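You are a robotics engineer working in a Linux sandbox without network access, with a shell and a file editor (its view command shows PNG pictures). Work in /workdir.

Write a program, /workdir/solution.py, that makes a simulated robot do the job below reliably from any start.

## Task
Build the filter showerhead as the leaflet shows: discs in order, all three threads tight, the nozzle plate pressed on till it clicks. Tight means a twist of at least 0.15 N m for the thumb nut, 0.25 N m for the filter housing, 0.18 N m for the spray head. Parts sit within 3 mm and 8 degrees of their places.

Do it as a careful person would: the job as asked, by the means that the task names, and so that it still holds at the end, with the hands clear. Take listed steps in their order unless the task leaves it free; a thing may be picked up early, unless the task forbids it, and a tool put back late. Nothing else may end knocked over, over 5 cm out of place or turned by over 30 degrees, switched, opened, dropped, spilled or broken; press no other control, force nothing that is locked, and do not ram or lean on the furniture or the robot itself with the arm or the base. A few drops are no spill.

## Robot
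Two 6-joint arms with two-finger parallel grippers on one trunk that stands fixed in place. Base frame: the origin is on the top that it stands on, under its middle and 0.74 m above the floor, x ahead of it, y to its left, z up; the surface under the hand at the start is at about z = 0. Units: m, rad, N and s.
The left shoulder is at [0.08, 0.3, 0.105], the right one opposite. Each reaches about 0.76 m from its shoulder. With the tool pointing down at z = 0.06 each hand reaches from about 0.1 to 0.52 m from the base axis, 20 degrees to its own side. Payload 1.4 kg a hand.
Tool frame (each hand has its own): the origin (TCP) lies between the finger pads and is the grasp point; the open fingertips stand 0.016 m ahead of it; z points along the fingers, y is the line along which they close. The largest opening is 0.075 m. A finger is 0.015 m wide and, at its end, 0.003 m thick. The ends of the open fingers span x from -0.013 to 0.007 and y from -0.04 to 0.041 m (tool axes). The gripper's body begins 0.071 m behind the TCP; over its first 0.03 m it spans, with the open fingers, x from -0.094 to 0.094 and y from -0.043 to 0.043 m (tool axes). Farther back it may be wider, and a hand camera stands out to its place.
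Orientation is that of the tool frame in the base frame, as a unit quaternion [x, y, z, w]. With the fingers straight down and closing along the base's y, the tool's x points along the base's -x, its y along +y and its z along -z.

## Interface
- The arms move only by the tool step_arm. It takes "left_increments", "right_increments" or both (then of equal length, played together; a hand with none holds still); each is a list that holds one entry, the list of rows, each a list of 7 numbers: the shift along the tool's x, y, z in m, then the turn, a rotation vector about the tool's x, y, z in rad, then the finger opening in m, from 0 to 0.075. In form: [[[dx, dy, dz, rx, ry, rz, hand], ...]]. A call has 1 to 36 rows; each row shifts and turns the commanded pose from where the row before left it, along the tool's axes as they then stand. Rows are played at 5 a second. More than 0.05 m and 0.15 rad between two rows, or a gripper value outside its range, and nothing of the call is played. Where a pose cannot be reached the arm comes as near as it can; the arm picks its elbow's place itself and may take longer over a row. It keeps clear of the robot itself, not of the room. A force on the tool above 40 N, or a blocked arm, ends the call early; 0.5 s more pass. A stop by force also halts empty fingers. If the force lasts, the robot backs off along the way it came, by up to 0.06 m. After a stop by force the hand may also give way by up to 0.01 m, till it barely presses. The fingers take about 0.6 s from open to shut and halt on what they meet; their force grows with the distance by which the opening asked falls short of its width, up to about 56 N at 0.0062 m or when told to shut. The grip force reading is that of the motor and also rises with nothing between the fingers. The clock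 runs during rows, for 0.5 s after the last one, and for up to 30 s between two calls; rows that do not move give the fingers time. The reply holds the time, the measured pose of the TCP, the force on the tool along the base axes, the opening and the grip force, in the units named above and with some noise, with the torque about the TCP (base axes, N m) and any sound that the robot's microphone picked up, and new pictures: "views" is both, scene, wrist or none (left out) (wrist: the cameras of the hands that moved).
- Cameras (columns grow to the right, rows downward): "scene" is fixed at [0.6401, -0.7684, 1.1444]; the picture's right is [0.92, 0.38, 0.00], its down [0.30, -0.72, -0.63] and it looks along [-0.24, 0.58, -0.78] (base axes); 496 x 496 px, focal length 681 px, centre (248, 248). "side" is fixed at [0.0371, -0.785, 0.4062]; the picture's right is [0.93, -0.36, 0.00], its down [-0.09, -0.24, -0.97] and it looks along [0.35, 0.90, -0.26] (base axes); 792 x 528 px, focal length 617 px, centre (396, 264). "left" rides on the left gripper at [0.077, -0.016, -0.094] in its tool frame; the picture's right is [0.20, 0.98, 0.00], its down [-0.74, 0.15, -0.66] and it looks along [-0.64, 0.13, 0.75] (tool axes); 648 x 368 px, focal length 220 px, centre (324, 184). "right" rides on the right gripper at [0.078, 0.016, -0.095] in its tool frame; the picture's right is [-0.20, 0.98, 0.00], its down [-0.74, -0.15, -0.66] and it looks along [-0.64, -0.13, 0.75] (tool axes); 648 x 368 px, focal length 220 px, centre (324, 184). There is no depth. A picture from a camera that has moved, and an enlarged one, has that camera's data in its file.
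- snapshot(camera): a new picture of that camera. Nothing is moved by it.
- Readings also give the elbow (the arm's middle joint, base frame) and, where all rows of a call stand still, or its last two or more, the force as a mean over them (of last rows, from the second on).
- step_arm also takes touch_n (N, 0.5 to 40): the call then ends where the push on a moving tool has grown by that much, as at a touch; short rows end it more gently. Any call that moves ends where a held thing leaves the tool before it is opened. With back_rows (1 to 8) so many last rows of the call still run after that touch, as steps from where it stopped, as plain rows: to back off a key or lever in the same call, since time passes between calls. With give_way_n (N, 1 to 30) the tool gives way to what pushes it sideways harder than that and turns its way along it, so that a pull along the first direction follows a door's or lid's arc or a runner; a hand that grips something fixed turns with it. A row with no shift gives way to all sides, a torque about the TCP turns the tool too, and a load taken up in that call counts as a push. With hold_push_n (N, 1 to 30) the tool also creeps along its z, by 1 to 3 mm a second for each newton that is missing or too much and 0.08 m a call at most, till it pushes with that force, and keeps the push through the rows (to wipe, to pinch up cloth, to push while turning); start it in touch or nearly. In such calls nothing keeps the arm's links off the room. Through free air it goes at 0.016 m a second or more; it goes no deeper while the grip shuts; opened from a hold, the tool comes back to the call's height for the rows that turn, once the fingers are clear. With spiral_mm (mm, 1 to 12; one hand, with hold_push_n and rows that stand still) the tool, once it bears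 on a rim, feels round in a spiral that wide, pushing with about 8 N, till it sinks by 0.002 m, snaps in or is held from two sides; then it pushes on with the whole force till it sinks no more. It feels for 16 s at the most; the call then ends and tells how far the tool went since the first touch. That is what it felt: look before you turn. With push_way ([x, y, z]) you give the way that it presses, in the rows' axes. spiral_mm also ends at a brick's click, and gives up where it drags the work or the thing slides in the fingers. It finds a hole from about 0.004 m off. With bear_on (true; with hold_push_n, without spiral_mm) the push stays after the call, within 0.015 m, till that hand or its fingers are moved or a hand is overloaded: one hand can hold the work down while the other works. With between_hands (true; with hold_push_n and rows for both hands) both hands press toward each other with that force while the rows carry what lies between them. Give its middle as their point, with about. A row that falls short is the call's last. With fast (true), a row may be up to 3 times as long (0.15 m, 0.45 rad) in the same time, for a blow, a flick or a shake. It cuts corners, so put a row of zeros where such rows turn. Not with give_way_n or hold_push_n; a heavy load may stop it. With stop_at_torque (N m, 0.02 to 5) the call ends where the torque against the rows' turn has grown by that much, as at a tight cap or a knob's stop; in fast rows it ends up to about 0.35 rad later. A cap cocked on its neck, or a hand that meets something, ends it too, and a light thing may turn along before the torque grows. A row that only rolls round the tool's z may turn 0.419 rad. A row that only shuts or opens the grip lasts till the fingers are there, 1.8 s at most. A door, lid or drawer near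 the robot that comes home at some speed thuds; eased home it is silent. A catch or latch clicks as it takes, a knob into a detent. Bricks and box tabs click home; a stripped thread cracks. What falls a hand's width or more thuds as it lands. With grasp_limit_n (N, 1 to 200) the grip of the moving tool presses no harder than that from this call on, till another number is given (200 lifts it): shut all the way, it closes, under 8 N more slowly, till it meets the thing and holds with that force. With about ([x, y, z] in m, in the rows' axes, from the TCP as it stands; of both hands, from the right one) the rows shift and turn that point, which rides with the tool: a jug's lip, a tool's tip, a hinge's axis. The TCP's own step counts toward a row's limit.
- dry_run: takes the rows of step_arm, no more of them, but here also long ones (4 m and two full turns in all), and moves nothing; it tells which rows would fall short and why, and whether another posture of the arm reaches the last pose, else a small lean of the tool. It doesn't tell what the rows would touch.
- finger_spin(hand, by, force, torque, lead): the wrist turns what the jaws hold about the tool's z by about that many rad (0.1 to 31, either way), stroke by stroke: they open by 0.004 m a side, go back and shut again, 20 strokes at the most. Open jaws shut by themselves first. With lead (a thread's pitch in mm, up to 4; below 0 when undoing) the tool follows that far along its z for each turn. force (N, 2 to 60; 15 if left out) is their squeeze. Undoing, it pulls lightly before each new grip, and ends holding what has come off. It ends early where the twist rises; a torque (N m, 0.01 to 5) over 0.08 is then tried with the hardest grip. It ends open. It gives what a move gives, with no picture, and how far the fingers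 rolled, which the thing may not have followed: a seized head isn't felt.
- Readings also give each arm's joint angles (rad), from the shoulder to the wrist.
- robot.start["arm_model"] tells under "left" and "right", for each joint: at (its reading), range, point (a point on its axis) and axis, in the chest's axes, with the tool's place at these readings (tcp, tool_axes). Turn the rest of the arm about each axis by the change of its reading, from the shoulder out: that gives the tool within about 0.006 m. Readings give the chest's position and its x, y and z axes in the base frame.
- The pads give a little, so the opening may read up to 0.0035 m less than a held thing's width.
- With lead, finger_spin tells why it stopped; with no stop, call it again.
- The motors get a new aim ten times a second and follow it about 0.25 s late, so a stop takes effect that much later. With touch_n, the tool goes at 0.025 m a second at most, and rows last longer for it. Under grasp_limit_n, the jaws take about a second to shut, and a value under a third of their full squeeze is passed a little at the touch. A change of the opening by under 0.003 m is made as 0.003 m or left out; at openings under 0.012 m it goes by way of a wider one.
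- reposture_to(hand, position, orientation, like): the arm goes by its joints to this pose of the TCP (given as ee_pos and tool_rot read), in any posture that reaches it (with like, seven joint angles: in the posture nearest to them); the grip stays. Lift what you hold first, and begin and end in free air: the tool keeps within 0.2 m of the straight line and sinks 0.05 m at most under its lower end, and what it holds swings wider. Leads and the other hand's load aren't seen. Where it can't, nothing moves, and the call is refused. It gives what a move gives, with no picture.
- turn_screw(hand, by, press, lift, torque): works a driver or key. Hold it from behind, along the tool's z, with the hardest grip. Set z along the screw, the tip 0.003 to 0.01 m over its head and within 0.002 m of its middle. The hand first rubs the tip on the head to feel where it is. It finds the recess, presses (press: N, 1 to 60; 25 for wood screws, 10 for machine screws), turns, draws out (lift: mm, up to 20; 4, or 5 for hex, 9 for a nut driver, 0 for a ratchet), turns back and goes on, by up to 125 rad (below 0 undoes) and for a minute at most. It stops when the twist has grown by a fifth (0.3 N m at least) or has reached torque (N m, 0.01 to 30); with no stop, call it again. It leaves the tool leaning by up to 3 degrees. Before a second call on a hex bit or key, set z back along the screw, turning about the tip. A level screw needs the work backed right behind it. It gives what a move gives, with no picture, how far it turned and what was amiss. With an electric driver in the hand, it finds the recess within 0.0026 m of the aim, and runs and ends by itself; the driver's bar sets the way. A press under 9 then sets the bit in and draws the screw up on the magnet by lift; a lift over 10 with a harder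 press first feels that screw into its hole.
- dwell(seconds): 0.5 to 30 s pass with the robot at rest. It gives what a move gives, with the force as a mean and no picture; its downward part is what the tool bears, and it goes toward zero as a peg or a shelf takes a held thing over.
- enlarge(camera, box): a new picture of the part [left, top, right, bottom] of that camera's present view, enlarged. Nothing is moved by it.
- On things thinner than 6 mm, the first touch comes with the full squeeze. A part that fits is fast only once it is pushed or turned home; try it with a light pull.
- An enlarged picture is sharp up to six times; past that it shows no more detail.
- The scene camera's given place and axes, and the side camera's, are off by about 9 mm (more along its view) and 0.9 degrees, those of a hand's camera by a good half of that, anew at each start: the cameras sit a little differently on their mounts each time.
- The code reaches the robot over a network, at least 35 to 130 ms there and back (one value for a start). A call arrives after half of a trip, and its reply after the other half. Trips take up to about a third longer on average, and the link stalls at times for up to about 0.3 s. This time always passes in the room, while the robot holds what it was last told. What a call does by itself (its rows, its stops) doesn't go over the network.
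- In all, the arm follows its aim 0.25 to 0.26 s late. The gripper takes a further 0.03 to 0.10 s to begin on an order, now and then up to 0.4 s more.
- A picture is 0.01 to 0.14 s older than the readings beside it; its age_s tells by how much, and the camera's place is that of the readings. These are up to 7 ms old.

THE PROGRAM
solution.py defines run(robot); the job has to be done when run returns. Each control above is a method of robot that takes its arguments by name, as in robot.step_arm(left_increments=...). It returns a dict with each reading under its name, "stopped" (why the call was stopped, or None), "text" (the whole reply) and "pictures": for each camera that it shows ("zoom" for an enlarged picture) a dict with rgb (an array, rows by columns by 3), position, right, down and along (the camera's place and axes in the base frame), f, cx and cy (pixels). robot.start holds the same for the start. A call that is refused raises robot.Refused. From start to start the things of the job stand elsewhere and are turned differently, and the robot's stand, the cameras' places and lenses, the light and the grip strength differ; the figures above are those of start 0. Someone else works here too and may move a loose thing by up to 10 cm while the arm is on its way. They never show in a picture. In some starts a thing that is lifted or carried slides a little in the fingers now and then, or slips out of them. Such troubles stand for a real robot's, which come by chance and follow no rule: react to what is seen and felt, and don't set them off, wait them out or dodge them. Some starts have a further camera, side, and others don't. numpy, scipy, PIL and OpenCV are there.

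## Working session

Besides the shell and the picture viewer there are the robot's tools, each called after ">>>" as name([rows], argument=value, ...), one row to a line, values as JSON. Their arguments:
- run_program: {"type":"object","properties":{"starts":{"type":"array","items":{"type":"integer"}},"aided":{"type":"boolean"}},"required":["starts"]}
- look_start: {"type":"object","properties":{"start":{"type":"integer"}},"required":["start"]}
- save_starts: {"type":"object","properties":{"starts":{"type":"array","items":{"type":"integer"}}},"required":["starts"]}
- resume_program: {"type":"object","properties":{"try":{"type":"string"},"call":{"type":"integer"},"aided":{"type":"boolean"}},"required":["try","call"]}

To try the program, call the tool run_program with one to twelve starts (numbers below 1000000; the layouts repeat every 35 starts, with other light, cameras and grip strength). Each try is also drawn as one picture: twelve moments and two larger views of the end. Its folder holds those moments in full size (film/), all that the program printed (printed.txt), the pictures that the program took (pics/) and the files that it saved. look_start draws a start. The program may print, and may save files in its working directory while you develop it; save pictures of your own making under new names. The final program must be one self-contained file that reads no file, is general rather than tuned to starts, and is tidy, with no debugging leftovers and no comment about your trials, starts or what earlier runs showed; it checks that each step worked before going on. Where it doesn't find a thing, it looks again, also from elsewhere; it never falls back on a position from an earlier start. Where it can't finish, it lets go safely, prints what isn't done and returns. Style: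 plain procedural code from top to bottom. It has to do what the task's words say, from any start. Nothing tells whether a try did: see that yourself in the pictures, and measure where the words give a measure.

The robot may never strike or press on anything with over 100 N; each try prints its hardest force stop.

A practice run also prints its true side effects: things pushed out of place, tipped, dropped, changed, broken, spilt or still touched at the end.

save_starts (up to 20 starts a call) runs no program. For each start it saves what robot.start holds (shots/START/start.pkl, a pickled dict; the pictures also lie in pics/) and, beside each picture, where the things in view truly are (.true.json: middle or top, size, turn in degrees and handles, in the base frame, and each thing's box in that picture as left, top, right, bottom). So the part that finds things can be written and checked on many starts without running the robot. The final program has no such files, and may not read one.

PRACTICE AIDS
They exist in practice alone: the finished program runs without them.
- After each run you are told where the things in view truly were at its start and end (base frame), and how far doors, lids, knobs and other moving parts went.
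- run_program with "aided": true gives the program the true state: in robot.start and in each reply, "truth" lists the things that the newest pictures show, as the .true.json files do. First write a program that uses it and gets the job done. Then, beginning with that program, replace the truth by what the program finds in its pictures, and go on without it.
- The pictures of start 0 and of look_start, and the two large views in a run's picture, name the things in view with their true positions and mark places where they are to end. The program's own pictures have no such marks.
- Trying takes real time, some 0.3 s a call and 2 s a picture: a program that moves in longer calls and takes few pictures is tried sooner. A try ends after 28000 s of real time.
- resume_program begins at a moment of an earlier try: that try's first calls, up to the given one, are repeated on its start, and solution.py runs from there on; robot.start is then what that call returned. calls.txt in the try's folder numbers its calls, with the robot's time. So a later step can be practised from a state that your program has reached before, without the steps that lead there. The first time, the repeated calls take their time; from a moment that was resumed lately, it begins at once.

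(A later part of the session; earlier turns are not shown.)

```bash
cd /workdir && cat src/d_see.py src/e_match.py src/f_colour.py src/g_calib.py
```

```text
# ---------------------------------------------------------------- pictures

def camera_axes(picture):
    return Rotation.from_matrix(np.array([picture["right"], picture["down"], picture["along"]]).T).as_matrix()


def camera_at(hand, p, axes, e=None):
    """The place and axes of a hand's camera for a tool pose."""
    e = errors[hand] if e is None else e
    offset, mounted = state["mount"][hand]
    return p + axes @ (offset + e[MOUNT]), axes @ rot(e[SKEW]) @ mounted


def view_of(hand, picture):
    """A hand camera's picture, with the joint readings at which it was taken."""
    return placed({"hand": hand, "q": joints(hand), "gap": width(hand), "other": (joints(OTHER[hand]), width(OTHER[hand])),
                   "rgb": np.asarray(picture["rgb"]),
                   "f": picture["f"], "c": np.array([picture["cx"], picture["cy"]]) - 0.5})


def placed(view):
    """Sets where the camera really was, by the present knowledge of the arm."""
    view["p"], view["R"] = camera_at(view["hand"], *true_pose(view["hand"], view["q"]))
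    return view


def project(view, points):
    local = (points - view["p"]) @ view["R"]
    return view["c"] + view["f"] * local[..., :2] / np.maximum(local[..., 2:], 1e-3)


def rays(view, pixels):
    flat = (np.asarray(pixels) - view["c"]) / view["f"]
    return unit(np.concatenate([flat, np.ones(flat.shape[:-1] + (1,))], -1) @ view["R"].T)


def snapshot(hand):
    return view_of(hand, command("snapshot", camera=hand)["pictures"][hand])


def close_up(hand, point, radius):
    """An enlarged picture of what lies within a radius of a point."""
    f, size = state["lens"][hand]
    p, axes = camera_at(hand, *pose(hand))
    local = (point - p) @ axes
    depth = max(local[2], 0.03)
    half = np.clip(f * radius * norm(local) / depth ** 2, size[1] / 12, size[1] / 2) * size / size[1]
    corner = np.clip(size / 2 + f * local[:2] / depth - half, 0, size - 2 * half)
    box = [int(v) for v in (*corner, *(corner + 2 * half))]
    return view_of(hand, command("enlarge", camera=hand, box=box)["pictures"]["zoom"])


def begin(robot):
    """Takes in the robot's first readings."""
    state.update(robot=robot, reply=robot.start, mount={}, lens={})
    for hand in SIDE:
        errors[hand], opening[hand], load[hand] = USUAL.copy(), WIDE, ()
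        aim[hand] = p, axes = forward(hand, joints(hand))
        picture = robot.start["pictures"][hand]
        state["mount"][hand] = (np.array(picture["position"]) - p) @ axes, axes.T @ camera_axes(picture)
        state["lens"][hand] = picture["f"], np.array(np.shape(picture["rgb"])[1::-1])


# ---------------------------------------------------------------- matching outlines of round things

def frame(axis):
    """Axes whose z is the given one."""
    x = unit(np.cross([0, 1, 0] if abs(axis[1]) < 0.9 else [1, 0, 0], axis))
    return np.array([x, np.cross(axis, x), axis]).T


def hidden(shape, points, eye):
    """Which points the round body with this profile (radius, height) hides from the eye."""
    a, b = shape[:-1], shape[1:]
    way, far = unit(eye - points), norm(eye - points)[:, None]
    x, y, z, dx, dy, dz = (column[:, None] for column in (*points.T, *way.T))
    flat = np.abs(b[:, 1] - a[:, 1]) < 1e-6
    with np.errstate(all="ignore"):
        t = (a[flat, 1] - z) / dz
        r = np.hypot(x + t * dx, y + t * dy)
        covered = ((t > 0.0007) & (t < far) & ((r - a[flat, 0]) * (r - b[flat, 0]) < 0)).any(1)
        a, b = a[~flat], b[~flat]
        slope = (b[:, 0] - a[:, 0]) / (b[:, 1] - a[:, 1])
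        r, dr = a[:, 0] - 2e-5 + slope * (z - a[:, 1]), slope * dz
        square, linear = dx * dx + dy * dy - dr * dr, x * dx + y * dy - r * dr
        root = np.sqrt(linear * linear - square * (x * x + y * y - r * r))
        for t in ((root - linear) / square, (-root - linear) / square):
            covered |= ((t > 0.0007) & (t < far) & ((z + t * dz - a[:, 1]) * (z + t * dz - b[:, 1]) < 0)).any(1)
    return covered


def outline(shape, eye, gap):
    """Points on the visible rims and flanks of a round body, and the way the line runs at each."""
    points, ways = [], []
    for i, (r, z, sharp) in enumerate(shape):
        if r > 0:
            angle = np.linspace(0, 2 * np.pi, max(16, int(2 * np.pi * r / gap)), endpoint=False)
            out = eye[0] * np.cos(angle) + eye[1] * np.sin(angle) - r
            facing = [dz * out > dr * (eye[2] - z) for dr, dz, _ in np.diff(shape[max(i - 1, 0):i + 2], axis=0)]
            angle = angle[(facing[0] != facing[-1]) | (sharp > 0)]
            points.append(np.c_[r * np.cos(angle), r * np.sin(angle), 0 * angle + z])
            ways.append(np.c_[-np.sin(angle), np.cos(angle), 0 * angle])
    for (r0, z0, _), (r1, z1, _) in zip(shape, shape[1:]):
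        cosine = (r0 + (r1 - r0) * (eye[2] - z0) / (z1 - z0)) / norm(eye[:2]) if z1 - z0 > 0.0012 else 1
        if abs(cosine) < 1:
            count = max(2, int((z1 - z0) / gap))
            for angle in np.arctan2(eye[1], eye[0]) + np.array([1, -1]) * np.arccos(cosine):
                a, b = (np.array([r * np.cos(angle), r * np.sin(angle), z]) for r, z in ((r0, z0), (r1, z1)))
                points.append(a + (np.arange(count)[:, None] + 0.5) / count * (b - a))
                ways.append(np.tile(unit(b - a), (count, 1)))
    points, ways = np.vstack(points), np.vstack(ways)
    seen = ~hidden(shape, points, eye)
    return points[seen], ways[seen]


def inside(view, pixels, border=3):
    return ((pixels > border) & (pixels < np.array(view["rgb"].shape[1::-1]) - 1 - border)).all(-1)


def behind_robot(view, points, trim):
    """Which points the robot, made a little thinner, hides from a view."""
    if "robot" not in view:
        hand = view["hand"]
        own = np.column_stack(arm_balls(hand, view["q"], view["gap"]))[np.r_[:10, 10 + np.flatnonzero(hand_balls(hand, WIDE)[:, 2] > -0.09)]]
        view["robot"] = np.vstack([own, np.column_stack(arm_balls(OTHER[hand], *view["other"])), MAST * [1, 1, 1, 0.8],
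                                   [(*foot(h)[:2], z, 0.04) for h in SIDE for z in (0.045, 0.105)]]) - [*view["p"], 0]
    middles, radii = view["robot"][:, :3], view["robot"][:, 3] - trim
    along = unit(points - view["p"]) @ middles.T
    return ((along > 0) & (along < norm(points - view["p"])[..., None]) & (norm(middles) ** 2 - along ** 2 < radii ** 2)).any(-1)


def contour(view, thing):
    """The outline of a round thing, flattened along its dent if it has one: its points from its foot, and their normals in the picture."""
    shape, p, axes, dent = thing["shape"], thing["p"], frame(thing["axis"]), thing.get("dent", np.zeros(3))
    eye = (view["p"] - p) @ axes
    if not inside(view, project(view, p + shape[:, 1:2] * thing["axis"]), -view["f"] * 0.04 / norm(eye)).any():
        return np.zeros((0, 3)), np.zeros((0, 2))
    points, ways = np.array(outline(shape, eye, max(2.5 * norm(eye) / view["f"], 0.0006))) @ axes.T @ (np.eye(3) - np.outer(unit(dent), dent))
    pixels = project(view, p + points)
    along = unit(project(view, p + points + 1e-4 * ways) - pixels)
    seen = inside(view, pixels) & ~behind_robot(view, p + points, 0.001)
    if "tower" in view:
        seen &= ~hidden(view["tower"]["shape"], p + points - view["tower"]["p"], view["p"] - view["tower"]["p"])
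    return points[seen], np.c_[along[:, 1], -along[:, 0]][seen]


def sample(image, pixels, how=cv2.INTER_LINEAR):
    grid = np.clip(pixels, -9, 9999).reshape(-1, pixels.shape[-2], 2).astype(np.float32)
    values = cv2.remap(image, grid, None, how, borderMode=cv2.BORDER_REPLICATE)
    return values.reshape(pixels.shape[:-1] + image.shape[2:])


def soft(view):
    if "soft" not in view:
        view["soft"] = cv2.GaussianBlur(np.sqrt(view["rgb"].astype(np.float32) / 255), (0, 0), 0.7)
    return view["soft"]


def best_shift(view, pixels, normals, reach):
    """The shift, of up to about so many pixels, that lays an outline best on edges that run its way."""
    if "grain" not in view:
        x, y = (cv2.Sobel(soft(view), -1, k, 1 - k) / 8 for k in (1, 0))
        view["grain"] = np.dstack([(x * x - y * y).sum(-1), (2 * x * y).sum(-1)]) / ((x * x + y * y).sum(-1, keepdims=True) + 1e-4)
    grain = cv2.GaussianBlur(view["grain"], (0, 0), reach / 22)
    shifts = np.stack(np.meshgrid(*[np.linspace(-reach, reach, 31)] * 2), -1).reshape(-1, 2)
    doubled = np.c_[normals[:, 0] ** 2 - normals[:, 1] ** 2, 2 * normals[:, 0] * normals[:, 1]]
    scores = np.einsum("snk,nk->s", sample(grain, shifts[:, None] + pixels), doubled)
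    return shifts[(scores * (1 - 0.25 * (norm(shifts) / reach) ** 2)).argmax()]


def edges(view, pixels, normals, reach):
    """The clearest edge near each pixel along its normal, and how much to trust it."""
    steps = np.arange(-reach - 1, reach + 1.01, 0.5)
    across = pixels[:, None] + steps[:, None] * normals[:, None]
    along = np.c_[-normals[:, 1], normals[:, 0]][:, None]
    strip = sum(sample(soft(view), across + k * along, cv2.INTER_CUBIC) for k in (-1.5, 0, 1.5)) / 3
    slope = norm(np.gradient(strip, 0.5, axis=1))
    peaks = (slope[:, 1:-1] >= slope[:, :-2]) & (slope[:, 1:-1] > slope[:, 2:])
    best = (peaks * np.sqrt(slope[:, 1:-1]) * np.exp(-0.5 * (steps[1:-1] / reach) ** 2)).argmax(1) + 1
    a, b, c = (slope[np.arange(len(pixels)), best + k] for k in (-1, 0, 1))
    offset = np.where(peaks.any(1), steps[best] + 0.25 * (a - c) / np.minimum(a - 2 * b + c, -1e-9), 0)
    return pixels + offset[:, None] * normals, peaks.any(1) * np.clip(b / 0.03, 0, 1)


# ---------------------------------------------------------------- colours

# Lightness, redness and yellowness (see tint), and how much each may differ.
COLOURS = {"table": ((4.9, 0.015, 0.01), (0.45, 0.055, 0.05)), "pale": ((5.25, 0.16, 0.1), (0.35, 0.05, 0.045)),
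           "black": ((3.75, 0.2, 0.15), (0.5, 0.15, 0.2)), "red": ((4.55, 0.9, 0.4), (0.45, 0.32, 0.15)),
           "orange": ((4.85, 0.58, 0.58), (0.35, 0.13, 0.13)), "yellow": ((4.9, 0.29, 0.85), (0.45, 0.1, 0.27)),
           "green": ((5.05, -0.01, 0.27), (0.45, 0.06, 0.09)), "blue": ((4.6, -0.33, -0.42), (0.5, 0.14, 0.14)),
           "wood": ((5.05, 0.29, 0.34), (0.4, 0.07, 0.09))}


def pixel_grid(view, step):
    rows, columns = view["rgb"].shape[:2]
    return np.stack(np.meshgrid(np.arange(step // 2, columns, step), np.arange(step // 2, rows, step)), -1)


def on_level(view, pixels, z):
    """Where the rays through these pixels meet a level plane."""
    way = rays(view, pixels)
    return view["p"] + way * ((z - view["p"][2]) / np.minimum(way[..., 2:], -1e-3))


def open_view(view):
    """A mask of the pixels in which the robot itself does not show."""
    if "open" not in view:
        met = behind_robot(view, view["p"] + rays(view, pixel_grid(view, 4)), 0)
        view["open"] = cv2.resize(1 - met.astype(np.float32), view["rgb"].shape[1::-1]) > 0.9
    return view["open"]


def logs(view):
    r, g, b = np.moveaxis(np.log(cv2.GaussianBlur(view["rgb"].astype(np.float32), (0, 0), 0.7) + 10), -1, 0)
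    return np.dstack([(r + g + b) / 3, r - g, g - b])


def find_cast(views):
    """A camera's colour cast, from the bluest part of the table."""
    some = np.vstack([logs(view)[4::8, 4::8][norm(on_level(view, pixel_grid(view, 8), 0)[..., :2] - [0.3, 0]) < 0.5] for view in views])
    some = some[some[:, 0] > 4.5]
    low, high = np.percentile(some[:, 1] + some[:, 2], [3, 25])
    state["cast", views[0]["hand"]] = np.median(some[abs(some[:, 1] + some[:, 2] - (low + high) / 2) < (high - low) / 2], 0) * [0, 1, 1]


def tint(view):
    """Each pixel's lightness, redness and yellowness as logarithms, the last two counted from the table's."""
    return logs(view) - state["cast", view["hand"]].astype(np.float32)


def painted(view, colour):
    """For each pixel, how much it is of a colour and whether it can be seen at all, from 0 to 200."""
    if colour not in view:
        t = tint(view)
        odds = {name: np.exp(-0.5 * (((t - np.float32(mean)) / np.float32(spread)) ** 2).sum(-1)) for name, (mean, spread) in COLOURS.items()}
        total = 0.1 + sum(odds.values())
        likes = {name: 1.1 * odd / total for name, odd in odds.items()}
        slope = np.sqrt(sum(cv2.Sobel(t[..., 0], -1, k, 1 - k) ** 2 for k in (0, 1)))
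        likes["edge"] = cv2.GaussianBlur(np.clip(slope / 0.3 - 0.15, 0, 1), (0, 0), 1)
        seen = 200 * np.pad(open_view(view)[1:-1, 1:-1], 1).astype(np.float32)
        view.update({name: np.dstack([like * seen + 0.5, seen]).astype(np.uint8) for name, like in likes.items()})
    return view[colour]


def filtered(view, colour):
    """The view with all but one colour blanked for the search for edges."""
    like = painted(view, colour)[..., :1] / np.float32(200)
    return {**{key: value for key, value in view.items() if key != "grain"}, "soft": like * soft(view) + 0.7 * (1 - like)}


def share(views, colour, points):
    """How much of a colour the views show at each of these points."""
    total = sum(sample(painted(view, colour), project(view, points)).astype(np.float32) for view in views)
    return total[..., 0] / (total[..., 1] + 20)


def blobs(view):
    """The middles and colours of the round patches that the table surrounds."""
    t = tint(view)
    things = cv2.morphologyEx(((norm(t[..., 1:]) > 0.16) | (t[..., 0] < 4.2) | ~open_view(view)).astype(np.uint8),
                              cv2.MORPH_OPEN, np.ones((3, 3), np.uint8))
    found = []
    for border in cv2.findContours(things, cv2.RETR_LIST, cv2.CHAIN_APPROX_NONE)[0]:
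        pixels = border[:, 0]
        if len(pixels) < 20 or not inside(view, pixels, 1).all() or not open_view(view)[pixels[:, 1], pixels[:, 0]].all():
            continue
        (_, radius), middle = cv2.minEnclosingCircle(on_level(view, pixels, 0.007)[:, :2].astype(np.float32)), pixels.mean(0)
        area, hull = cv2.contourArea(border), cv2.contourArea(cv2.convexHull(border))
        ring = (middle + 0.7 * (pixels - middle)).astype(int)
        if 0.005 < radius < 0.05 and area > 0.9 * hull and things[ring[:, 1], ring[:, 0]].mean() > 0.8:
            found.append((middle, np.median(t[ring[:, 1], ring[:, 0]], 0)))
    return found


# ---------------------------------------------------------------- learning how the arms really stand

def tip_corners(gap):
    return np.array([[0.007, s * (gap / 2 + 0.0015), 0.016] for s in (1, -1)])


def find_tips(views):
    """The pixels of the two fingertips, which stay in place while the background changes."""
    grey = np.median([view["rgb"].mean(-1, dtype=np.float32) for view in views], 0).astype(np.float32)
    fine = cv2.resize(grey, None, fx=5, fy=5, interpolation=cv2.INTER_CUBIC)
    dark = fine < (np.percentile(grey, 10) + np.percentile(grey, 50)) / 2
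    labels = cv2.connectedComponents(dark.astype(np.uint8))[1]
    rows, columns = np.nonzero(labels == np.bincount(labels[dark]).argmax())
    p, axes = true_pose(views[0]["hand"], views[0]["q"])
    guesses = project(views[0], p + tip_corners(views[0]["gap"]) @ axes.T)[:, 0]
    tips = []
    for guess in guesses:
        side = (columns / 5 - guesses.mean()) * (guess - guesses.mean()) > 0
        top = np.sort(rows[side])[12]
        tips.append([columns[side & (rows < top + 9)].mean() / 5 - 0.4, top / 5 - 0.7])
    state["tips", views[0]["hand"]] = views[0], np.array(tips)


def softened(miss, scale):
    """Misses whose squares grow only slowly beyond a scale."""
    return np.sign(miss) * scale * np.sqrt(np.log1p((miss / scale) ** 2))


def cameras(views):
    return np.array([view["p"] for view in views]), np.array([view["R"] for view in views])


def calibrate(views, misses, more=()):
    """Finds the arms' errors, and more unknowns, that make the misses seen from these views least."""
    hands = np.array([view["hand"] for view in views])
    q = np.array([view["q"] for view in views])

    def total(x):
        p, axes, rest = np.zeros((len(q), 3)), np.zeros((len(q), 3, 3)), [x[:48]]
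        for hand, e in zip(SIDE, USUAL + SPREAD * x[:48].reshape(2, 24)):
            p[hands == hand], axes[hands == hand] = camera_at(hand, *true_pose(hand, q[hands == hand], e), e)
            view, tips = state["tips", hand]
            offset, mounted = camera_at(hand, np.zeros(3), np.eye(3), e)
            rest.append(6 * (project(dict(view, p=offset, R=mounted), tip_corners(view["gap"])) - tips).ravel())
        return np.concatenate([misses(x[48:], p, axes), *rest])

    x = least_squares(total, np.concatenate([(errors[hand] - USUAL) / SPREAD for hand in SIDE] + [more]), max_nfev=6).x
    errors.update(zip(SIDE, USUAL + SPREAD * x[:48].reshape(2, 24)))
    for view in views:
        placed(view)
    return x[48:]


def calibrate_roughly(views):
    """Makes the views agree on where the coloured patches lie, whatever they are."""
    calibrate(views, lambda *_: [])
    spots = [(i, np.r_[(pixel - view["c"]) / view["f"], 1], colour) for i, view in enumerate(views) for pixel, colour in blobs(view)]
    if len(spots) < 10:
        raise Trouble("too little is seen on the table")
    index, ways, colours = (np.array(column) for column in zip(*spots))
    a, b = np.nonzero((index[:, None] < index) & (norm((colours[:, None] - colours) * [0.4, 1, 1]) < 0.25))

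    def apart(p, axes):
        way = apply(axes[index], ways)
        ground = p[index] + way * (0.01 - p[index, 2:]) / np.minimum(way[:, 2:], -0.1)
        return (ground[a] - ground[b])[:, :2]

    for reach in (0.1, 0.04, 0.015):
        near = norm(apart(*cameras(views))) < reach
        a, b = a[near], b[near]
        calibrate(views, lambda _, p, axes: softened(apart(p, axes).ravel(), reach / 5) / 0.003)


# ---------------------------------------------------------------- measuring where things are

def refine(things, views, reaches=(3, 2, 1), arms=False):
    """Shifts and tilts things, each by about its play, till their outlines lie on the edges in the views.

    The reaches, in mm, say how far off an edge may be in each round. With arms, the arms' errors are learnt too."""
    first = np.array([[thing["p"], thing["axis"]] for thing in things])
    play = np.array([thing["play"] for thing in things])
    frames = np.array([frame(axis) for axis in first[:, 1]])
    x = np.zeros(5 * len(things))

    def moves(x):
        x = x.reshape(-1, 5)
        return x[:, :3] * play[:, [0, 0, 1]], rot(apply(frames[:, :, :2], x[:, 3:] * play[:, 2:]))

    for reach in reaches:
        turns, found = moves(x)[1], []
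        for k, thing in enumerate(things):
            for i, view in enumerate(views):
                points, normals = contour(view, thing)
                if len(points) > 5:
                    pixels = max(1.5, reach / 1000 * view["f"] / norm(view["p"] - thing["p"]))
                    at = project(view, thing["p"] + points)
                    if pixels > 8:
                        edge, trust = edges(view, at + best_shift(view, at, normals, pixels), normals, 3 + pixels / 8)
                    else:
                        edge, trust = edges(view, at, normals, pixels)
                    weight = np.sqrt(trust * 10000 / view["f"] / (len(points) + 30))
                    found.append(np.c_[np.tile([k, i, view["f"], max(0.5, pixels / 4)], (len(points), 1)), points @ turns[k], normals, edge - view["c"], weight, trust])
        if not found:
            return np.zeros(len(things))
        found = np.vstack(found)
        (k, i), (f, scale), (weight, trust) = found[:, :2].T.astype(int), found[:, 2:4].T, found[:, 11:].T

        def off_edge(x, p, axes):
            shifts, turns = moves(x)
            local = np.einsum("ni,nij->nj", (first[:, 0] + shifts)[k] + np.einsum("nij,nj->ni", turns[k], found[:, 4:7]) - p[i], axes[i])
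            return ((f[:, None] * local[:, :2] / local[:, 2:] - found[:, 9:11]) * found[:, 7:9]).sum(1)

        def misses(x, p, axes):
            return np.r_[weight * softened(off_edge(x, p, axes), scale), x]

        x = calibrate(views, misses, x) if arms else least_squares(misses, x, args=cameras(views), max_nfev=8).x
        for thing, (p, axis), shift, turned in zip(things, first, *moves(x)):
            thing.update(p=p + shift, axis=turned @ axis)
    on_edge = trust * np.exp(-(off_edge(x, *cameras(views)) / (1.5 * scale)) ** 2)
    return np.bincount(k, on_edge, len(things)) / (np.bincount(k, minlength=len(things)) + 10)
```

```bash
cd /workdir && cat src/h_find.py src/i_parts.py
```

```text
# ---------------------------------------------------------------- finding things by their colours

def hoop(radius, z, count=12):
    angle = np.linspace(0, 2 * np.pi, count, endpoint=False) + 100 * radius
    return np.c_[radius * np.cos(angle), radius * np.sin(angle), np.full(count, z)] / 1000


def dots(xs, ys, z):
    return np.array([(x, y, z) for x in xs for y in ys]) / 1000


def fringe(x, y, z):
    return np.vstack([dots((-x, x), (-0.7 * y, 0, 0.7 * y), z), dots((-0.8 * x, -0.3 * x, 0.3 * x, 0.8 * x), (-y, y), z)])


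def patch(colour, radius, z, hole=True):
    """The marks of a round patch: its colour inside the rim, not outside or in its hole, and table around it."""
    return [(np.vstack([hoop(0.6 * radius, z, 6), hoop(0.85 * radius, z)]), colour, 0.8 if hole else 0.5),
            (hoop(1.2 * radius + 2, z), colour, -0.8), (hoop(2, z - 2, 3), colour, -0.3 if hole else 0.3),
            (hoop(1.2 * radius + 12, 0, 8), "table", 0.2)]


# What each kind of thing shows as it lies about: points (mm), their colour and their weight.
MARKS = {
    "pale": patch("pale", 23, 10), "copper": patch("yellow", 23, 13), "carbon": patch("black", 23, 13),
    "clay": patch("orange", 23, 13), "zeolite": patch("green", 23, 13), "nut": patch("blue", 14, 11),
    "plate": patch("pale", 29, 13, False), "head": patch("pale", 25, 62, False),
    "limiter": [(hoop(3, 14, 6), "yellow", 0.8), (hoop(13, 12, 6), "yellow", -1), (hoop(16, 5, 6), "table", 0.2)],
    "seal": [(hoop(27.5, 20, 24), "red", 1.3), (hoop(20, 20), "red", -1)],
    "washer": [(hoop(8.7, 20), "black", 1.5), (hoop(15, 20), "black", -1), (hoop(22, 8), "wood", 0.3)],
    "board": [(np.vstack([fringe(66, 36, 8), dots((20,), (-20, 20), 8)]), "wood", 0.7), (fringe(75, 45, 8), "wood", -0.7),
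              (hoop(27.5, 20) - [0.024, 0, 0], "red", 0.4)],
    "block": [(fringe(46, 36, 28), "wood", 0.5), (hoop(17, 74), "pale", 0.3),
              (np.vstack([fringe(47, 37, 15), dots((-65, -57, 57, 65), (-6, 6), 2)]), "table", -0.5),
              (np.vstack([dots((-63, 63), (-32, -22, 22, 32), 0), dots((-40, -15, 15, 40), (-52, 52), 10)]), "table", 0.7)],
    "housing": [(dots((-35, -15, 5, 25, 40), (-29, 29), 29), "edge", 0.5),
                (np.vstack([dots((-65, -48, 50), (-20, 20), 50), dots((-65, -48, 50), (0,), 58)]), "edge", 0.4),
                (np.vstack([dots((-61, -53, 49), (-14, 0, 14), 55), dots((58,), (0,), 36)]), "table", -0.7),
                (np.vstack([dots((-50, -20, 10, 40), (-43, 43), 29), dots((-15, 0, 15), (-10, 10), 40)]), "edge", -0.5),
                (np.vstack([dots((-50, -20, 10, 40), (-45, 45), 29), dots((63,), (-24, 24), 29)]), "table", 0.7)],
    "leaflet": [(np.vstack([dots(range(-195, 200, 39), (-95 + z / 2,), z) for z in (20, 100, 200)]), "pale", 0.3),
                (np.vstack([dots(range(-175, 180, 25), (-95 + z / 2,), z) for z in (45, 110, 175)]), "edge", 0.6),
                (dots(range(-195, 200, 39), (-115,), 0), "table", 0.3), (dots((-225, 225), (-95, -80, -65), 0), "table", 0.3)],
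}


def tipped(poses):
    """The axes of poses given as x, y, z, a tilt about x and y, and a turn about z."""
    return rot(poses[..., 3:] * [1, 1, 0]) @ turn(2, poses[..., 5])


def likeness(kind, views, poses):
    """How well a kind of thing at each of these poses explains the views; about 1 at best."""
    if len(poses) > 5000:
        return np.concatenate([likeness(kind, views, some) for some in np.array_split(poses, len(poses) // 5000 + 1)])
    score, axes = 0, np.swapaxes(tipped(poses), 1, 2)
    for points, colour, weight in MARKS[kind]:
        score = score + weight * share(views, colour, poses[:, None, :3] + points @ axes).mean(-1)
    return score


def improve(kind, views, start, spread, count=150):
    """The best pose near this one and its likeness, by ever closer trials."""
    dice, best = np.random.RandomState(0), start[None]
    for shrink in 0.7 ** np.arange(7):
        poses = np.vstack([best, best[dice.randint(len(best), size=count)] + shrink * dice.randn(count, 6) * spread])
        scores = likeness(kind, views, poses)
        best = poses[np.argsort(-scores)[:count // 20]]
    return best[0], scores.max()


def candidates(kind, views, middle, reach, posts, count):
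    """The likeliest poses for a kind of thing within reach of a point, clear of the posts."""
    size = norm(MARKS[kind][0][0][:, :2]).max()
    step, turns = np.clip(size / 4, 0.003, 0.04), 24 if size > 0.04 else 1
    places = np.stack(np.meshgrid(*[np.arange(-reach, reach, step)] * 2), -1).reshape(-1, 2)
    places = places[norm(places) < reach] + middle[:2]
    places = places[beside(places, posts).min(1) > min(size / 2, 0.015)]
    if not len(places):
        return []
    poses = np.vstack([np.c_[places, np.zeros((len(places), 3)), np.full(len(places), yaw)] for yaw in np.arange(turns) * 2 * np.pi / turns])
    scores, found = likeness(kind, views, poses), []
    for _ in range(min(count, len(poses))):
        best = poses[scores.argmax()]
        scores[(norm(poses[:, :2] - best[:2]) < 0.03) & (np.cos(poses[:, 5] - best[5]) > 0.7)] = -9
        found.append(improve(kind, views, best, np.array([step / 2, step / 2, 0, 0, 0, 0.15 * (turns > 1)])))
    return found


# ---------------------------------------------------------------- the parts

def profile(*rows):
    """Radius and height (mm) along the side of a round body, and whether a rim shows there."""
    return np.array(rows, float) * [0.001, 0.001, 1]


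def disc(hole, radius, height):
    return profile((hole, 0, 1), (radius, 0, 0), (radius, 0.3, 1), (radius, height - 0.7, 1), (radius - 0.7, height, 0),
                   (hole + 1.4, height, 0), (hole, height - 1.4, 1), (hole, 0, 0))


def band(inner, outer, height):
    return profile((inner, 0.5, 1), (inner + 0.5, 0, 0), (outer - 0.5, 0, 0), (outer, 0.5, 1), (outer, height - 0.5, 1),
                   (outer - 0.5, height, 0), (inner + 0.5, height, 0), (inner, height - 0.5, 1), (inner, 0.5, 0))


DISC, MESH = disc(5.6, 23, 13), disc(5.6, 23, 8)

# The marks by which each thing is found, and its shape.
KINDS = {
    "leaflet": ("leaflet", None), "board": ("board", None),
    "stand": ("block", profile((0, 52, 0), (31, 52, 1), (31, 60, 1), (24.3, 60, 0), (24.3, 73, 0), (23, 74, 1), (4.9, 74, 0),
                               (4.9, 154, 1), (4.5, 154, 0), (4.5, 165.5, 0), (4.1, 166, 0), (4.1, 168, 1), (0, 168, 0))),
    "copper disc": ("copper", DISC), "clay disc": ("clay", DISC), "zeolite disc": ("zeolite", DISC),
    "carbon disc": ("carbon", DISC), "thumb nut": ("nut", disc(5.3, 14, 13)),
    "first mesh": ("pale", MESH), "second mesh": ("pale", MESH), "calcium disc": ("pale", DISC),
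    "spray head": ("head", profile((0, 0, 0), (15.6, 0, 1), (15.6, 24.7, 0), (29, 43.5, 0), (29, 53.5, 1), (25, 53.5, 0),
                                   (25, 60.8, 0), (23.8, 62, 1), (0, 62, 0))),
    "nozzle plate": ("plate", profile((0, 0, 0), (29, 0, 1), (29, 10.5, 1), (27, 12.5, 0), (0, 12.5, 0))),
    "flow limiter": ("limiter", profile((0, 0, 0), (5.2, 0, 0), (6.5, 1, 1), (6.5, 18.5, 1), (5.2, 20, 1), (0, 20, 0))),
    "housing": ("housing", profile((0, 16, 0), (24.8, 16, 0), (24.8, 1.5, 0), (26.3, 0, 1), (29, 0, 1), (29, 16, 1), (28.4, 16, 0),
                                   (28.4, 110.5, 1), (28.4, 113.5, 1), (24, 116, 0), (10.4, 116, 0), (10.2, 131, 1),
                                   (8.4, 131, 0), (7, 129.6, 1), (7, 120, 0), (0, 120, 0))),
    "seal": ("seal", band(25, 29.4, 5)), "washer": ("washer", band(7.1, 10.4, 5)),
}


def thing_at(name, pose):
    """A thing lying at a pose of its marks; its play says how far it may be from there sideways, in height and in tilt."""
    axes = tipped(pose)
    thing = {"name": name, "shape": KINDS[name][1], "p": pose[:3], "axis": axes[:, 2], "yaw": pose[5], "play": (0.01, 0.001, 0)}
    if name == "housing":
        thing.update(p=pose[:3] + axes @ [-0.0655, 0, 0.029], axis=axes[:, 0], play=(0.01, 0.002, 0.05))
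    elif name in ("seal", "washer"):
        thing.update(p=pose[:3] + 0.0175 * axes[:, 2], play=(0.005, 0.003, 0.2))
    return thing


def middle_of(thing):
    return thing["p"] + (0 if thing["shape"] is None else thing["axis"] * thing["shape"][:, 1].max() / 2)


def note(thing):
    """Enters a thing, with the room that it takes, among those that are known."""
    name, p, yaw = thing["name"], thing["p"], thing["yaw"]
    if name == "leaflet":
        posts = [post(p + turn(2, yaw) @ [0, y, 0], 0, top, (0.215, 0.1 - top / 3), yaw) for y, top in ((0.012, 0.04), (0.02, 0.1), (0.03, 0.16), (0.04, 0.22), (0.05, 0.28))]
    elif name == "board":
        posts = [post(p, 0, 0.008, (0.07, 0.04), yaw), post(p + turn(2, yaw) @ [-0.024, 0, 0], 0, 0.016, (0.015, 0.034), yaw),
                 post(p + turn(2, yaw) @ [0.046, 0, 0], 0, 0.014, (0.006, 0.006), yaw)]
    elif name == "stand":
        posts = [post(p, 0, 0.031, (0.051, 0.041), yaw), post(p, 0, 0.006, (0.071, 0.012), yaw), post(p, 0.031, 0.075), post(p, 0.005, 0.168)]
    elif name == "housing":
        yaw = np.arctan2(thing["axis"][1], thing["axis"][0])
        posts = [post(middle_of(thing), 0, top, (0.066, half), yaw) for half, top in ((0.029, 0.044), (0.02, 0.058))]
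    else:
        radius, height = thing["shape"][:, :2].max(0)
        posts = [post(middle_of(thing), radius, p[2] + height + radius * norm(thing["axis"][:2]))]
    things[name] = dict(thing, posts=posts)


def spot(name, views, middle=np.array([0.35, 0.05]), reach=0.62):
    """The thing where it fits these views best, and how sure that is; 1 is a clear sight."""
    kind, shape = KINDS[name]
    posts = obstacles(*things) if kind in ("seal", "washer") else obstacles(name, "seal", "washer")
    best = None, 0
    for pose, like in candidates(kind, views, middle, reach, posts, 12 if kind in ("housing", "block") else 3):
        if kind in ("seal", "washer"):
            pose, like = improve(kind, views, pose, np.array([0.004, 0.004, 0.002, 0.3, 0.3, 0]), 400)
        thing = thing_at(name, pose)
        sure = like if shape is None else 0.6 * like + refine([thing], views, (5, 3, 2, 1))[0]
        if kind == "block":
            turns = np.c_[np.tile([*thing["p"], 0, 0], (60, 1)), np.radians(np.arange(0, 180, 3))]
            thing["yaw"] = turns[likeness(kind, views, turns).argmax(), 5]
        if sure > best[1]:
            best = thing, sure
    return best


# ---------------------------------------------------------------- looking over the table

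SURVEY = np.array([[-0.3, -0.3, 1.7, 1.3, 0.3, -1.1], [0, -0.3, 1.8, 1.2, 0.5, -1.7], [0.2, -0.2, 1.4, 1.4, 0.6, -1.9],
                   [1, -0.1, 1.7, 1.4, 1, -1.2], [1.1, -0.5, 1.9, 1.3, 0.4, -1.8], [0.4, -0.5, 1.8, 1.3, 0.2, -1.2],
                   [-0.2, -0.45, 1.8, 1.35, 0, 0], [-0.6, -0.4, 1.8, 1.3, -0.4, 1.4]])


def sweep(hand):
    """Pictures of the table from high postures."""
    views = []
    for q in SURVEY:
        travel(hand, q * [SIDE[hand], 1, 1, 1, SIDE[hand], SIDE[hand]])
        views.append(snapshot(hand))
    travel(hand, REST)
    return views


def identify(views):
    """Calibrates the arms on the views and finds everything in them."""
    calibrate_roughly(views)
    for name in KINDS:
        if name == "spray head":
            discs = [thing for thing in things.values() if thing["shape"] is not None]
            refine(discs, views, (3, 2, 1), arms=True)
            pale = sorted(discs[-3:], key=lambda thing: thing["p"][2] + thing["shape"][:, 1].max())
            for thing, called in zip(pale, ("first mesh", "second mesh", "calcium disc")):
                thing.update(name=called, shape=KINDS[called][1], p=thing["p"] * [1, 1, 0])
            for thing in discs:
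                note(thing)
        near = (things["board"]["p"], 0.08) if name in ("seal", "washer") else (np.array([0.35, 0.05]), 0.85 if name == "leaflet" else 0.62)
        thing, sure = spot(name, views, *near)
        thing["sure"] = sure  # dev
        note(thing)


def look_at(hand, point, tilt=0.3, distance=0.2, swing=0.0, slant=-0.25, more_posts=()):
    """Takes a hand's camera to where it sees a point about as asked; tells whether there is such a place.

    The swing is counted from the way the arm reaches out, the slant from the middle of the picture toward the fingers."""
    wishes = np.stack(np.meshgrid(np.arange(-1.8, 1.81, 0.15), np.arange(-0.6, 0.61, 0.15), (1, 1.2, 1.45)), -1).reshape(-1, 3)
    axes = tool_axes(bearing(hand, point) + swing + wishes[:, 0], tilt + wishes[:, 1])
    offset, camera = camera_at(hand, np.zeros(3), axes)
    q = joints_for(hand, point - offset - unit(camera @ [0, slant, 1]) * distance * wishes[:, 2:], axes)
    cost = norm(wishes * [1, 1.5, 1.5] - [0, 0, 1.5])
    cost[(slack(q) < 0.08) | (clearance(hand, q, np.vstack([obstacles(), *more_posts]), 0.04) < 0.02)] = np.inf
    if np.isfinite(cost.min()):
        travel(hand, q[cost.argmin()])
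    return np.isfinite(cost.min())


def survey():
    for hand in SIDE:
        follow(hand, np.linspace(joints(hand), REST, 9)[1:])
    views = []
    for hand in SIDE:
        views += sweep(hand)
        find_cast(views[-len(SURVEY):])
        find_tips(views[-len(SURVEY):])
    state["views"] = list(views)
    identify(views)
    rod = things["stand"]["p"] * [1, 1, 0] + [0, 0, 0.11]
    for hand in SIDE:
        for tilt, distance, swing, slant in ((0.6, 0.19, -0.9, -0.2), (0.85, 0.17, 0, 0), (0.6, 0.19, 0.9, -0.2)):
            if look_at(hand, rod, tilt, distance, swing, slant):
                views += [close_up(hand, rod, 0.075), snapshot(hand)]
        travel(hand, REST)
    firm = [things[name] for name in KINDS if name not in ("leaflet", "board", "housing", "seal", "washer")]
    for thing in firm:
        thing.update(p=thing["p"] * [1, 1, 0], play=(0.01, 0, 0))
    refine(firm, views, (14, 7, 3, 2, 1), arms=True)
    for thing in firm:
        note(thing)
    for name in ("board", "housing", "seal", "washer"):
        note(spot(name, views, middle_of(things[name]), 0.025)[0])
    return views
```

```bash
cd /workdir && cat src/j_take.py
```

```text
# ---------------------------------------------------------------- taking a part

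def fitting(entry, lands, seat, tips, beyond, grip, tilts):
    return {"entry": entry / 1000, "lands": lands / 1000, "seat": seat / 1000, "tips": tips / 1000, "beyond": beyond / 1000,
            "grip": grip, "tilts": np.radians(tilts)}


# The parts in the leaflet's order. Heights (mm) of a part's foot where it meets the tower, where it is let go and where it ends up;
# how far the fingertips stand over its foot and beyond its middle; the grip in N; the tilts of the hand that suit it.
PARTS = {
    "seal": fitting(74, 88, 60, 1.3, 0, 12, (48, 45, 42)),
    "first mesh": fitting(168, 74, 74, 1.2, 0.5, 15, (42,)),
    "copper disc": fitting(168, 82, 82, 1.5, 1, 15, (38, 42)),
    "calcium disc": fitting(168, 95, 95, 1.5, 1, 15, (34, 38, 30, 42)),
    "carbon disc": fitting(168, 108, 108, 1.5, 1, 15, (34, 38, 30, 42)),
    "clay disc": fitting(168, 121, 121, 1.5, 1, 15, (34, 38, 30, 42)),
    "zeolite disc": fitting(168, 134, 134, 1.5, 1, 15, (34, 38, 30, 42)),
    "second mesh": fitting(168, 147, 147, 1.2, 0.5, 15, (34, 38, 30, 42)),
    "thumb nut": fitting(168, 164, 155, 3.5, 1.5, 30, (38, 42, 34, 30)),
    "housing": fitting(155, 70.7, 65.2, 70, 10, 30, (60, 66, 72, 78, 84, 90)),
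    "flow limiter": fitting(196, 187, 185, 11.5, 1, 10, (42, 46, 38, 34, 30)),
    "washer": fitting(205, 208, 196.2, 1, 0, 3, (42, 46, 50, 38, 34, 30)),
    "spray head": fitting(201, 188, 183, 39, 4, 30, (50, 55, 45, 60, 40)),
    "nozzle plate": fitting(245, 238.2, 236.7, 1.5, 1, 15, (42, 38, 34)),
}
# For each thread: the twist (N m) at which running it down ends, and that to which it is tightened, well over what is asked.
THREADS = {"thumb nut": (0.22, 0.28), "housing": (0.28, 0.42), "spray head": (0.22, 0.32)}
# For each rubber ring: its colour, the opening of the fingers that push it home, and their force (N).
RINGS = {"seal": ("red", 0.0498, 6), "washer": ("black", 0.016, 3)}
PITCH = 0.0016
CORNER = np.array([0.007, 0, 0.016])
HEADINGS = np.radians(np.arange(-180, 180, 6))
LIFTS = np.array([[0, 0, 0], [0, 0, 0.02], [0, 0, 0.045], [0, 0, 0.075]])


def size_of(name):
    """The radius and height of a part."""
    return KINDS[name][1][:, :2].max(0)


def span_of(name):
    """The width of what the fingers close on, and how far its middle lies beside the part's: the seal is taken by its wall."""
    inner, outer = KINDS[name][1][0, 0], size_of(name)[0]
    return (outer - inner, (outer + inner) / 2) if name == "seal" else (2 * outer, 0)


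def gap_for(name):
    return min(WIDE, span_of(name)[0] + (0.01 if name == "seal" else 0.016))


def tower_at(height):
    return np.array([*things["stand"]["p"][:2], height])


def hold_pose(name, p, axis, heading, tilt):
    """The tool pose that holds a part whose foot is at p. A ring overhangs its rest, so there the fingers reach under its foot."""
    axes = frame(axis) @ tool_axes(heading, tilt)
    beyond = PARTS[name]["beyond"] + 0.008 * (tilt - np.clip(tilt, 0.5, 1.05))
    tips = -0.001 if name in RINGS and 0.012 < p[2] < 0.025 and axis[2] > 0.93 else PARTS[name]["tips"]
    return p + apply(frame(axis) @ turn(2, heading), [beyond, span_of(name)[1], tips]) - axes @ CORNER, axes


def clear_height(name):
    """The height of a part's foot at which it is well above the tower."""
    return max(PARTS[name]["entry"], 0.168) + 0.02


def around_tower(name):
    """The obstacles for a hand that works on the tower."""
    posts = obstacles(name)
    return posts[(norm(posts[:, :2] - tower_at(0)[:2]) > 0.01) | (posts[:, 4] > 0)]


def heading_costs(hand, name, p, axes, gap):
    """How awkward each heading is for going down the tower; the tool poses are those for height 0."""
    heights = np.linspace(PARTS[name]["seat"], clear_height(name), 4)
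    cost = awkwardness(hand, p[:, None] + heights[:, None] * UP, axes[:, None], around_tower(name), gap)
    return cost + 0.2 * abs((HEADINGS - bearing(hand, tower_at(0)) + np.pi) % (2 * np.pi) - np.pi)


def best_at_tower(hand, name, tilt):
    """How awkward it is to put a part on the tower with this hand and tilt, and the best heading for it."""
    cost = heading_costs(hand, name, *hold_pose(name, tower_at(0), UP, HEADINGS, tilt), gap_for(name))
    return cost.min(), HEADINGS[cost.argmin()]


def best_on_table(hand, thing, tilt):
    """How awkward it is to take a thing where it lies with this hand and tilt, and the best heading for it."""
    name = thing["name"]
    p, axes = hold_pose(name, thing["p"], thing["axis"], HEADINGS, tilt)
    roll = abs(axes[:, 2, 1])
    level = roll < 0.4
    cost = awkwardness(hand, p[level, None] + LIFTS, axes[level, None], obstacles(name), gap_for(name)) + 4 * roll[level]
    cost += 0.05 * (1 + unit(axes[level, :2, 0]) @ unit(thing["p"] - foot(hand))[:2])
    cost += sum(0.3 * np.maximum(np.cos(HEADINGS[level] - grasp[2]), 0) ** 4 for grasp in tried if grasp[0] == name)
    return cost.min(), HEADINGS[level][cost.argmin()]


def choose_grasp(thing, uses):
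    """The cost, hand, tilt and heading of the best way to take a thing, among uses given as cost, hand and tilt."""
    best = np.inf, None, None, None
    for use, hand, tilt in sorted(uses):
        if use < best[0]:
            cost, heading = best_on_table(hand, thing, tilt)
            best = (use + cost, hand, tilt, heading) if use + cost < best[0] else best
    return best


def uses_at_tower(name):
    return [(best_at_tower(hand, name, tilt)[0] + 0.03 * rank, hand, tilt) for hand in SIDE for rank, tilt in enumerate(PARTS[name]["tilts"])]


def free_places(name):
    """A part as it would lie at various free places of the table."""
    places = np.stack(np.meshgrid(np.arange(0.2, 0.56, 0.02), np.arange(-0.36, 0.37, 0.02)), -1).reshape(-1, 2)
    room, laid = beside(places, obstacles(name)).min(1) - max(size_of(name) * [1, 0.5]), []
    around = np.c_[places, np.zeros(len(places))][:, None] + hoop(35, 0)
    room[share(state["views"], "table", around).mean(-1) < 0.5] = 0
    while room.max() > 0.015 and len(laid) < 120:
        place = places[room.argmax()]
        room[norm(places - place) < 0.07] = 0
        for yaw in np.radians(np.arange(-90, 91, 30)) if name == "housing" else (0,):
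            thing = thing_at(name, np.array([*place, 0, 0, 0, yaw]))
            laid.append(thing if name == "housing" else dict(thing, p=thing["p"] * [1, 1, 0]))
    return laid


def choose_shift(thing, uses):
    """The cost, hand, tilt and heading of the best way to move a thing to an easier place, and the thing as it will lie there."""
    tilts = np.radians(range(70, 131, 10) if thing["name"] == "housing" else range(0, 41, 10))
    picks = sorted((*best_on_table(hand, thing, tilt), hand, tilt) for hand in SIDE for tilt in tilts)[:4]
    best = np.inf, None, None, None, None
    for laid in free_places(thing["name"]):
        cost, hand, tilt, _ = choose_grasp(laid, [(cost, hand, tilt) for cost, _, hand, tilt in picks])
        if cost < best[0]:
            cost += choose_grasp(laid, [use for use in uses if use[0] + cost < best[0]])[0]
        if cost < best[0]:
            best = cost, hand, tilt, best_on_table(hand, thing, tilt)[1], laid
    return best


def best_fit(guesses, view, reach):
    """The guess that fits a view best once it is refined, and how sure that is; a clear fit ends the search."""
    sure = []
    while len(sure) < len(guesses) and max(sure, default=0) < 0.55:
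        sure.append(refine([guesses[len(sure)]], [view], (reach, 3, 1.5, 0.7))[0] - 0.02 * bool(sure))
    return guesses[np.argmax(sure)], max(sure)


def seen_closely(hand, thing, reach):
    """The thing as a close look from this hand shows it, or None if it is not within reach (mm) of its place."""
    view = close_up(hand, middle_of(thing), max(size_of(thing["name"]) * [1, 0.5]) + reach / 1000)
    guesses = [dict(thing, play=(reach / 2000, 0.003, thing["play"][2]))]
    guesses += [dict(guesses[0], p=thing["p"] + farther * unit(thing["p"] - view["p"]), axis=UP if thing["axis"][2] > 0.97 else thing["axis"])
                for farther in (-reach / 2000, 0, reach / 2000)]
    seen, sure = best_fit(guesses, view, reach)
    trace("look", view, [seen], f"{thing['name']} {sure:.2f} {np.round((seen['p'] - thing['p']) * 1000, 1)} {np.round(seen['axis'], 2)}", [thing])  # dev
    return seen if sure > 0.36 else None


def holding(hand, name):
    span = span_of(name)[0]
    return (span / 5 if name in RINGS else span - 0.007) < width(hand) < span + 0.003


def grip(hand, name, force):
    """Closes the fingers on a part and tells whether they hold it."""
    fingers(hand, 0, force)
    send(hand, still(hand, 3))
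    return holding(hand, name)


def keep_in_hand(hand, thing):
    """Notes how a thing sits in a hand."""
    p, axes = pose(hand)
    held.clear()
    held.update(thing, hand=hand, p=(thing["p"] - p) @ axes, axis=thing["axis"] @ axes)
    radius, height = size_of(thing["name"])
    load[hand] = [(*(held["p"] + along * held["axis"]), radius) for along in np.linspace(min(radius, height / 2), max(height - radius, height / 2), 3)]


def in_hand(hand):
    p, axes = pose(hand)
    thing = dict(held, p=p + axes @ held["p"], axis=axes @ held["axis"])
    return dict(thing, dent=axes[:, 1] * max(0.96 - width(hand) / span_of("washer")[0], 0)) if held["name"] == "washer" else thing


def let_go(hand):
    load[hand] = ()
    fingers(hand, gap_for(held["name"]), step=0.0031)


def take(name, hand, tilt, heading):
    """Picks a part up; tells whether it was at its place and came along."""
    thing = things[name]
    fingers(hand, gap_for(name))
    p, axes = hold_pose(name, thing["p"], thing["axis"], heading, tilt)
    travel(hand, joints_for(hand, p + LIFTS[-1], axes))
    for reach in (12, 5):
        thing = seen_closely(hand, thing, reach)
        if thing is None:
            glide(hand, p + LIFTS[-1], axes)
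            return False
        p, axes = hold_pose(name, thing["p"], thing["axis"], heading, tilt)
        if reach > 5:
            near = p + (size_of(name)[1] * abs(thing["axis"][2]) / 4 + 0.018) * UP
            glide(hand, near + 0.002 * UP, axes, 0.01)
            settle(hand, near, axes, 0.001, 4)
    sink(hand, p, axes, 0.009)
    say("  at", np.round((pose(hand)[0] - p) * 1000, 1))  # dev
    gripped = grip(hand, name, PARTS[name]["grip"])
    say("  grip", status(hand))  # dev
    at, turned = pose(hand)
    keep_in_hand(hand, dict(thing, p=thing["p"] - ((middle_of(thing) - at) @ turned[:, 1] + span_of(name)[1]) * turned[:, 1]))
    tried.append((name, hand, heading))
    if not gripped:
        let_go(hand)
    glide(hand, p + LIFTS[-1], axes)
    if gripped and not holding(hand, name):
        raise Slip(f"the {name} did not come along")
    return gripped


def carry_pose(hand, goal, axes=None, axis=UP):
    """The tool pose, with about these axes, at which the held part has its foot at the goal and this axis."""
    axes = pose(hand)[1] if axes is None else axes
    lean = np.cross(axes @ held["axis"], axis)
    axes = rot(unit(lean) * np.arcsin(norm(lean))) @ axes
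    return goal - axes @ held["p"], axes


def lay_down(hand, laid, tilt):
    """Puts the held part on the table, to lie as given."""
    axes = hold_pose(laid["name"], laid["p"], laid["axis"], best_on_table(hand, laid, tilt)[1], tilt)[1]
    p, axes = carry_pose(hand, laid["p"], axes, laid["axis"])
    travel(hand, joints_for(hand, p + LIFTS[-1], axes))
    glide(hand, p + 0.015 * UP, axes)
    sink(hand, p - 0.002 * UP, axes, 0.009)
    let_go(hand)
    note(laid)
    glide(hand, p + LIFTS[-1], axes)


def put_aside(hand):
    """Lays the held part on the handiest free place of the table."""
    tilt = np.arctan2(-held["axis"][0], -held["axis"][2])
    ways = [(best_on_table(hand, laid, tilt - less)[0] + 5 * less, less, laid) for laid in free_places(held["name"]) for less in (0, 0.15)]
    cost, less, laid = min(ways, key=lambda way: way[0], default=(np.inf, 0, None))
    if np.isinf(cost):
        raise Trouble(f"there is no place to lay the {held['name']} down")
    held["axis"] = turn(1, -less) @ held["axis"]
    lay_down(hand, laid, tilt - less)


def find_again(name, place):
    """Looks for a part near a place, then all over the table."""
    views = []
    for hand in sorted(SIDE, key=lambda hand: norm(place - foot(hand))):
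        for swing in (-0.6, 0.6):
            if len(views) < 2 and look_at(hand, place * [1, 1, 0], 0.2, 0.3, swing):
                views.append(snapshot(hand))
        travel(hand, REST)
    thing, sure = spot(name, views, place, 0.16) if views else (None, 0)
    if views: say("  near", round(sure, 2), thing and thing["p"]); [trace("again", view, [thing] if thing else [], name) for view in views]  # dev
    if sure < 0.8:
        state["views"] = sweep("left") + sweep("right")
        thing, sure = spot(name, views + state["views"])
        say("  far", round(sure, 2), thing and thing["p"]); [trace("sweep", view, [thing] if thing else [], name, n=k) for k, view in enumerate(state["views"])]  # dev
    if sure < 0.6:
        raise Trouble(f"the {name} is nowhere to be seen")
    note(thing)


def fetch(name):
    """Takes a part in a way that suits the tower, by way of an easier place if need be; gives the hand and its tilt."""
    uses, shifted = uses_at_tower(name), False
    for _ in range(6):
        cost, hand, tilt, heading = choose_grasp(things[name], uses)
        shift = choose_shift(things[name], uses) if cost > 0.6 and not shifted or np.isinf(cost) else (np.inf,)
        laid = None
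        say(name, hand, round(cost, 2), "shift", shift[:2])  # dev
        if shift[0] + 0.2 < cost:
            cost, hand, tilt, heading, laid = shift
        if np.isinf(cost):
            raise Trouble(f"neither hand can take the {name}")
        travel(OTHER[hand], REST)
        say("  take", np.degrees([tilt, heading]).round(), np.round(things[name]["p"] * 1000), np.round(things[name]["axis"], 2))  # dev
        if not take(name, hand, tilt, heading):
            find_again(name, middle_of(things[name]))
        elif laid is None:
            return hand, tilt
        else:
            lay_down(hand, laid, tilt)
            travel(hand, REST)
            shifted = True
    raise Trouble(f"the {name} could not be picked up")
```

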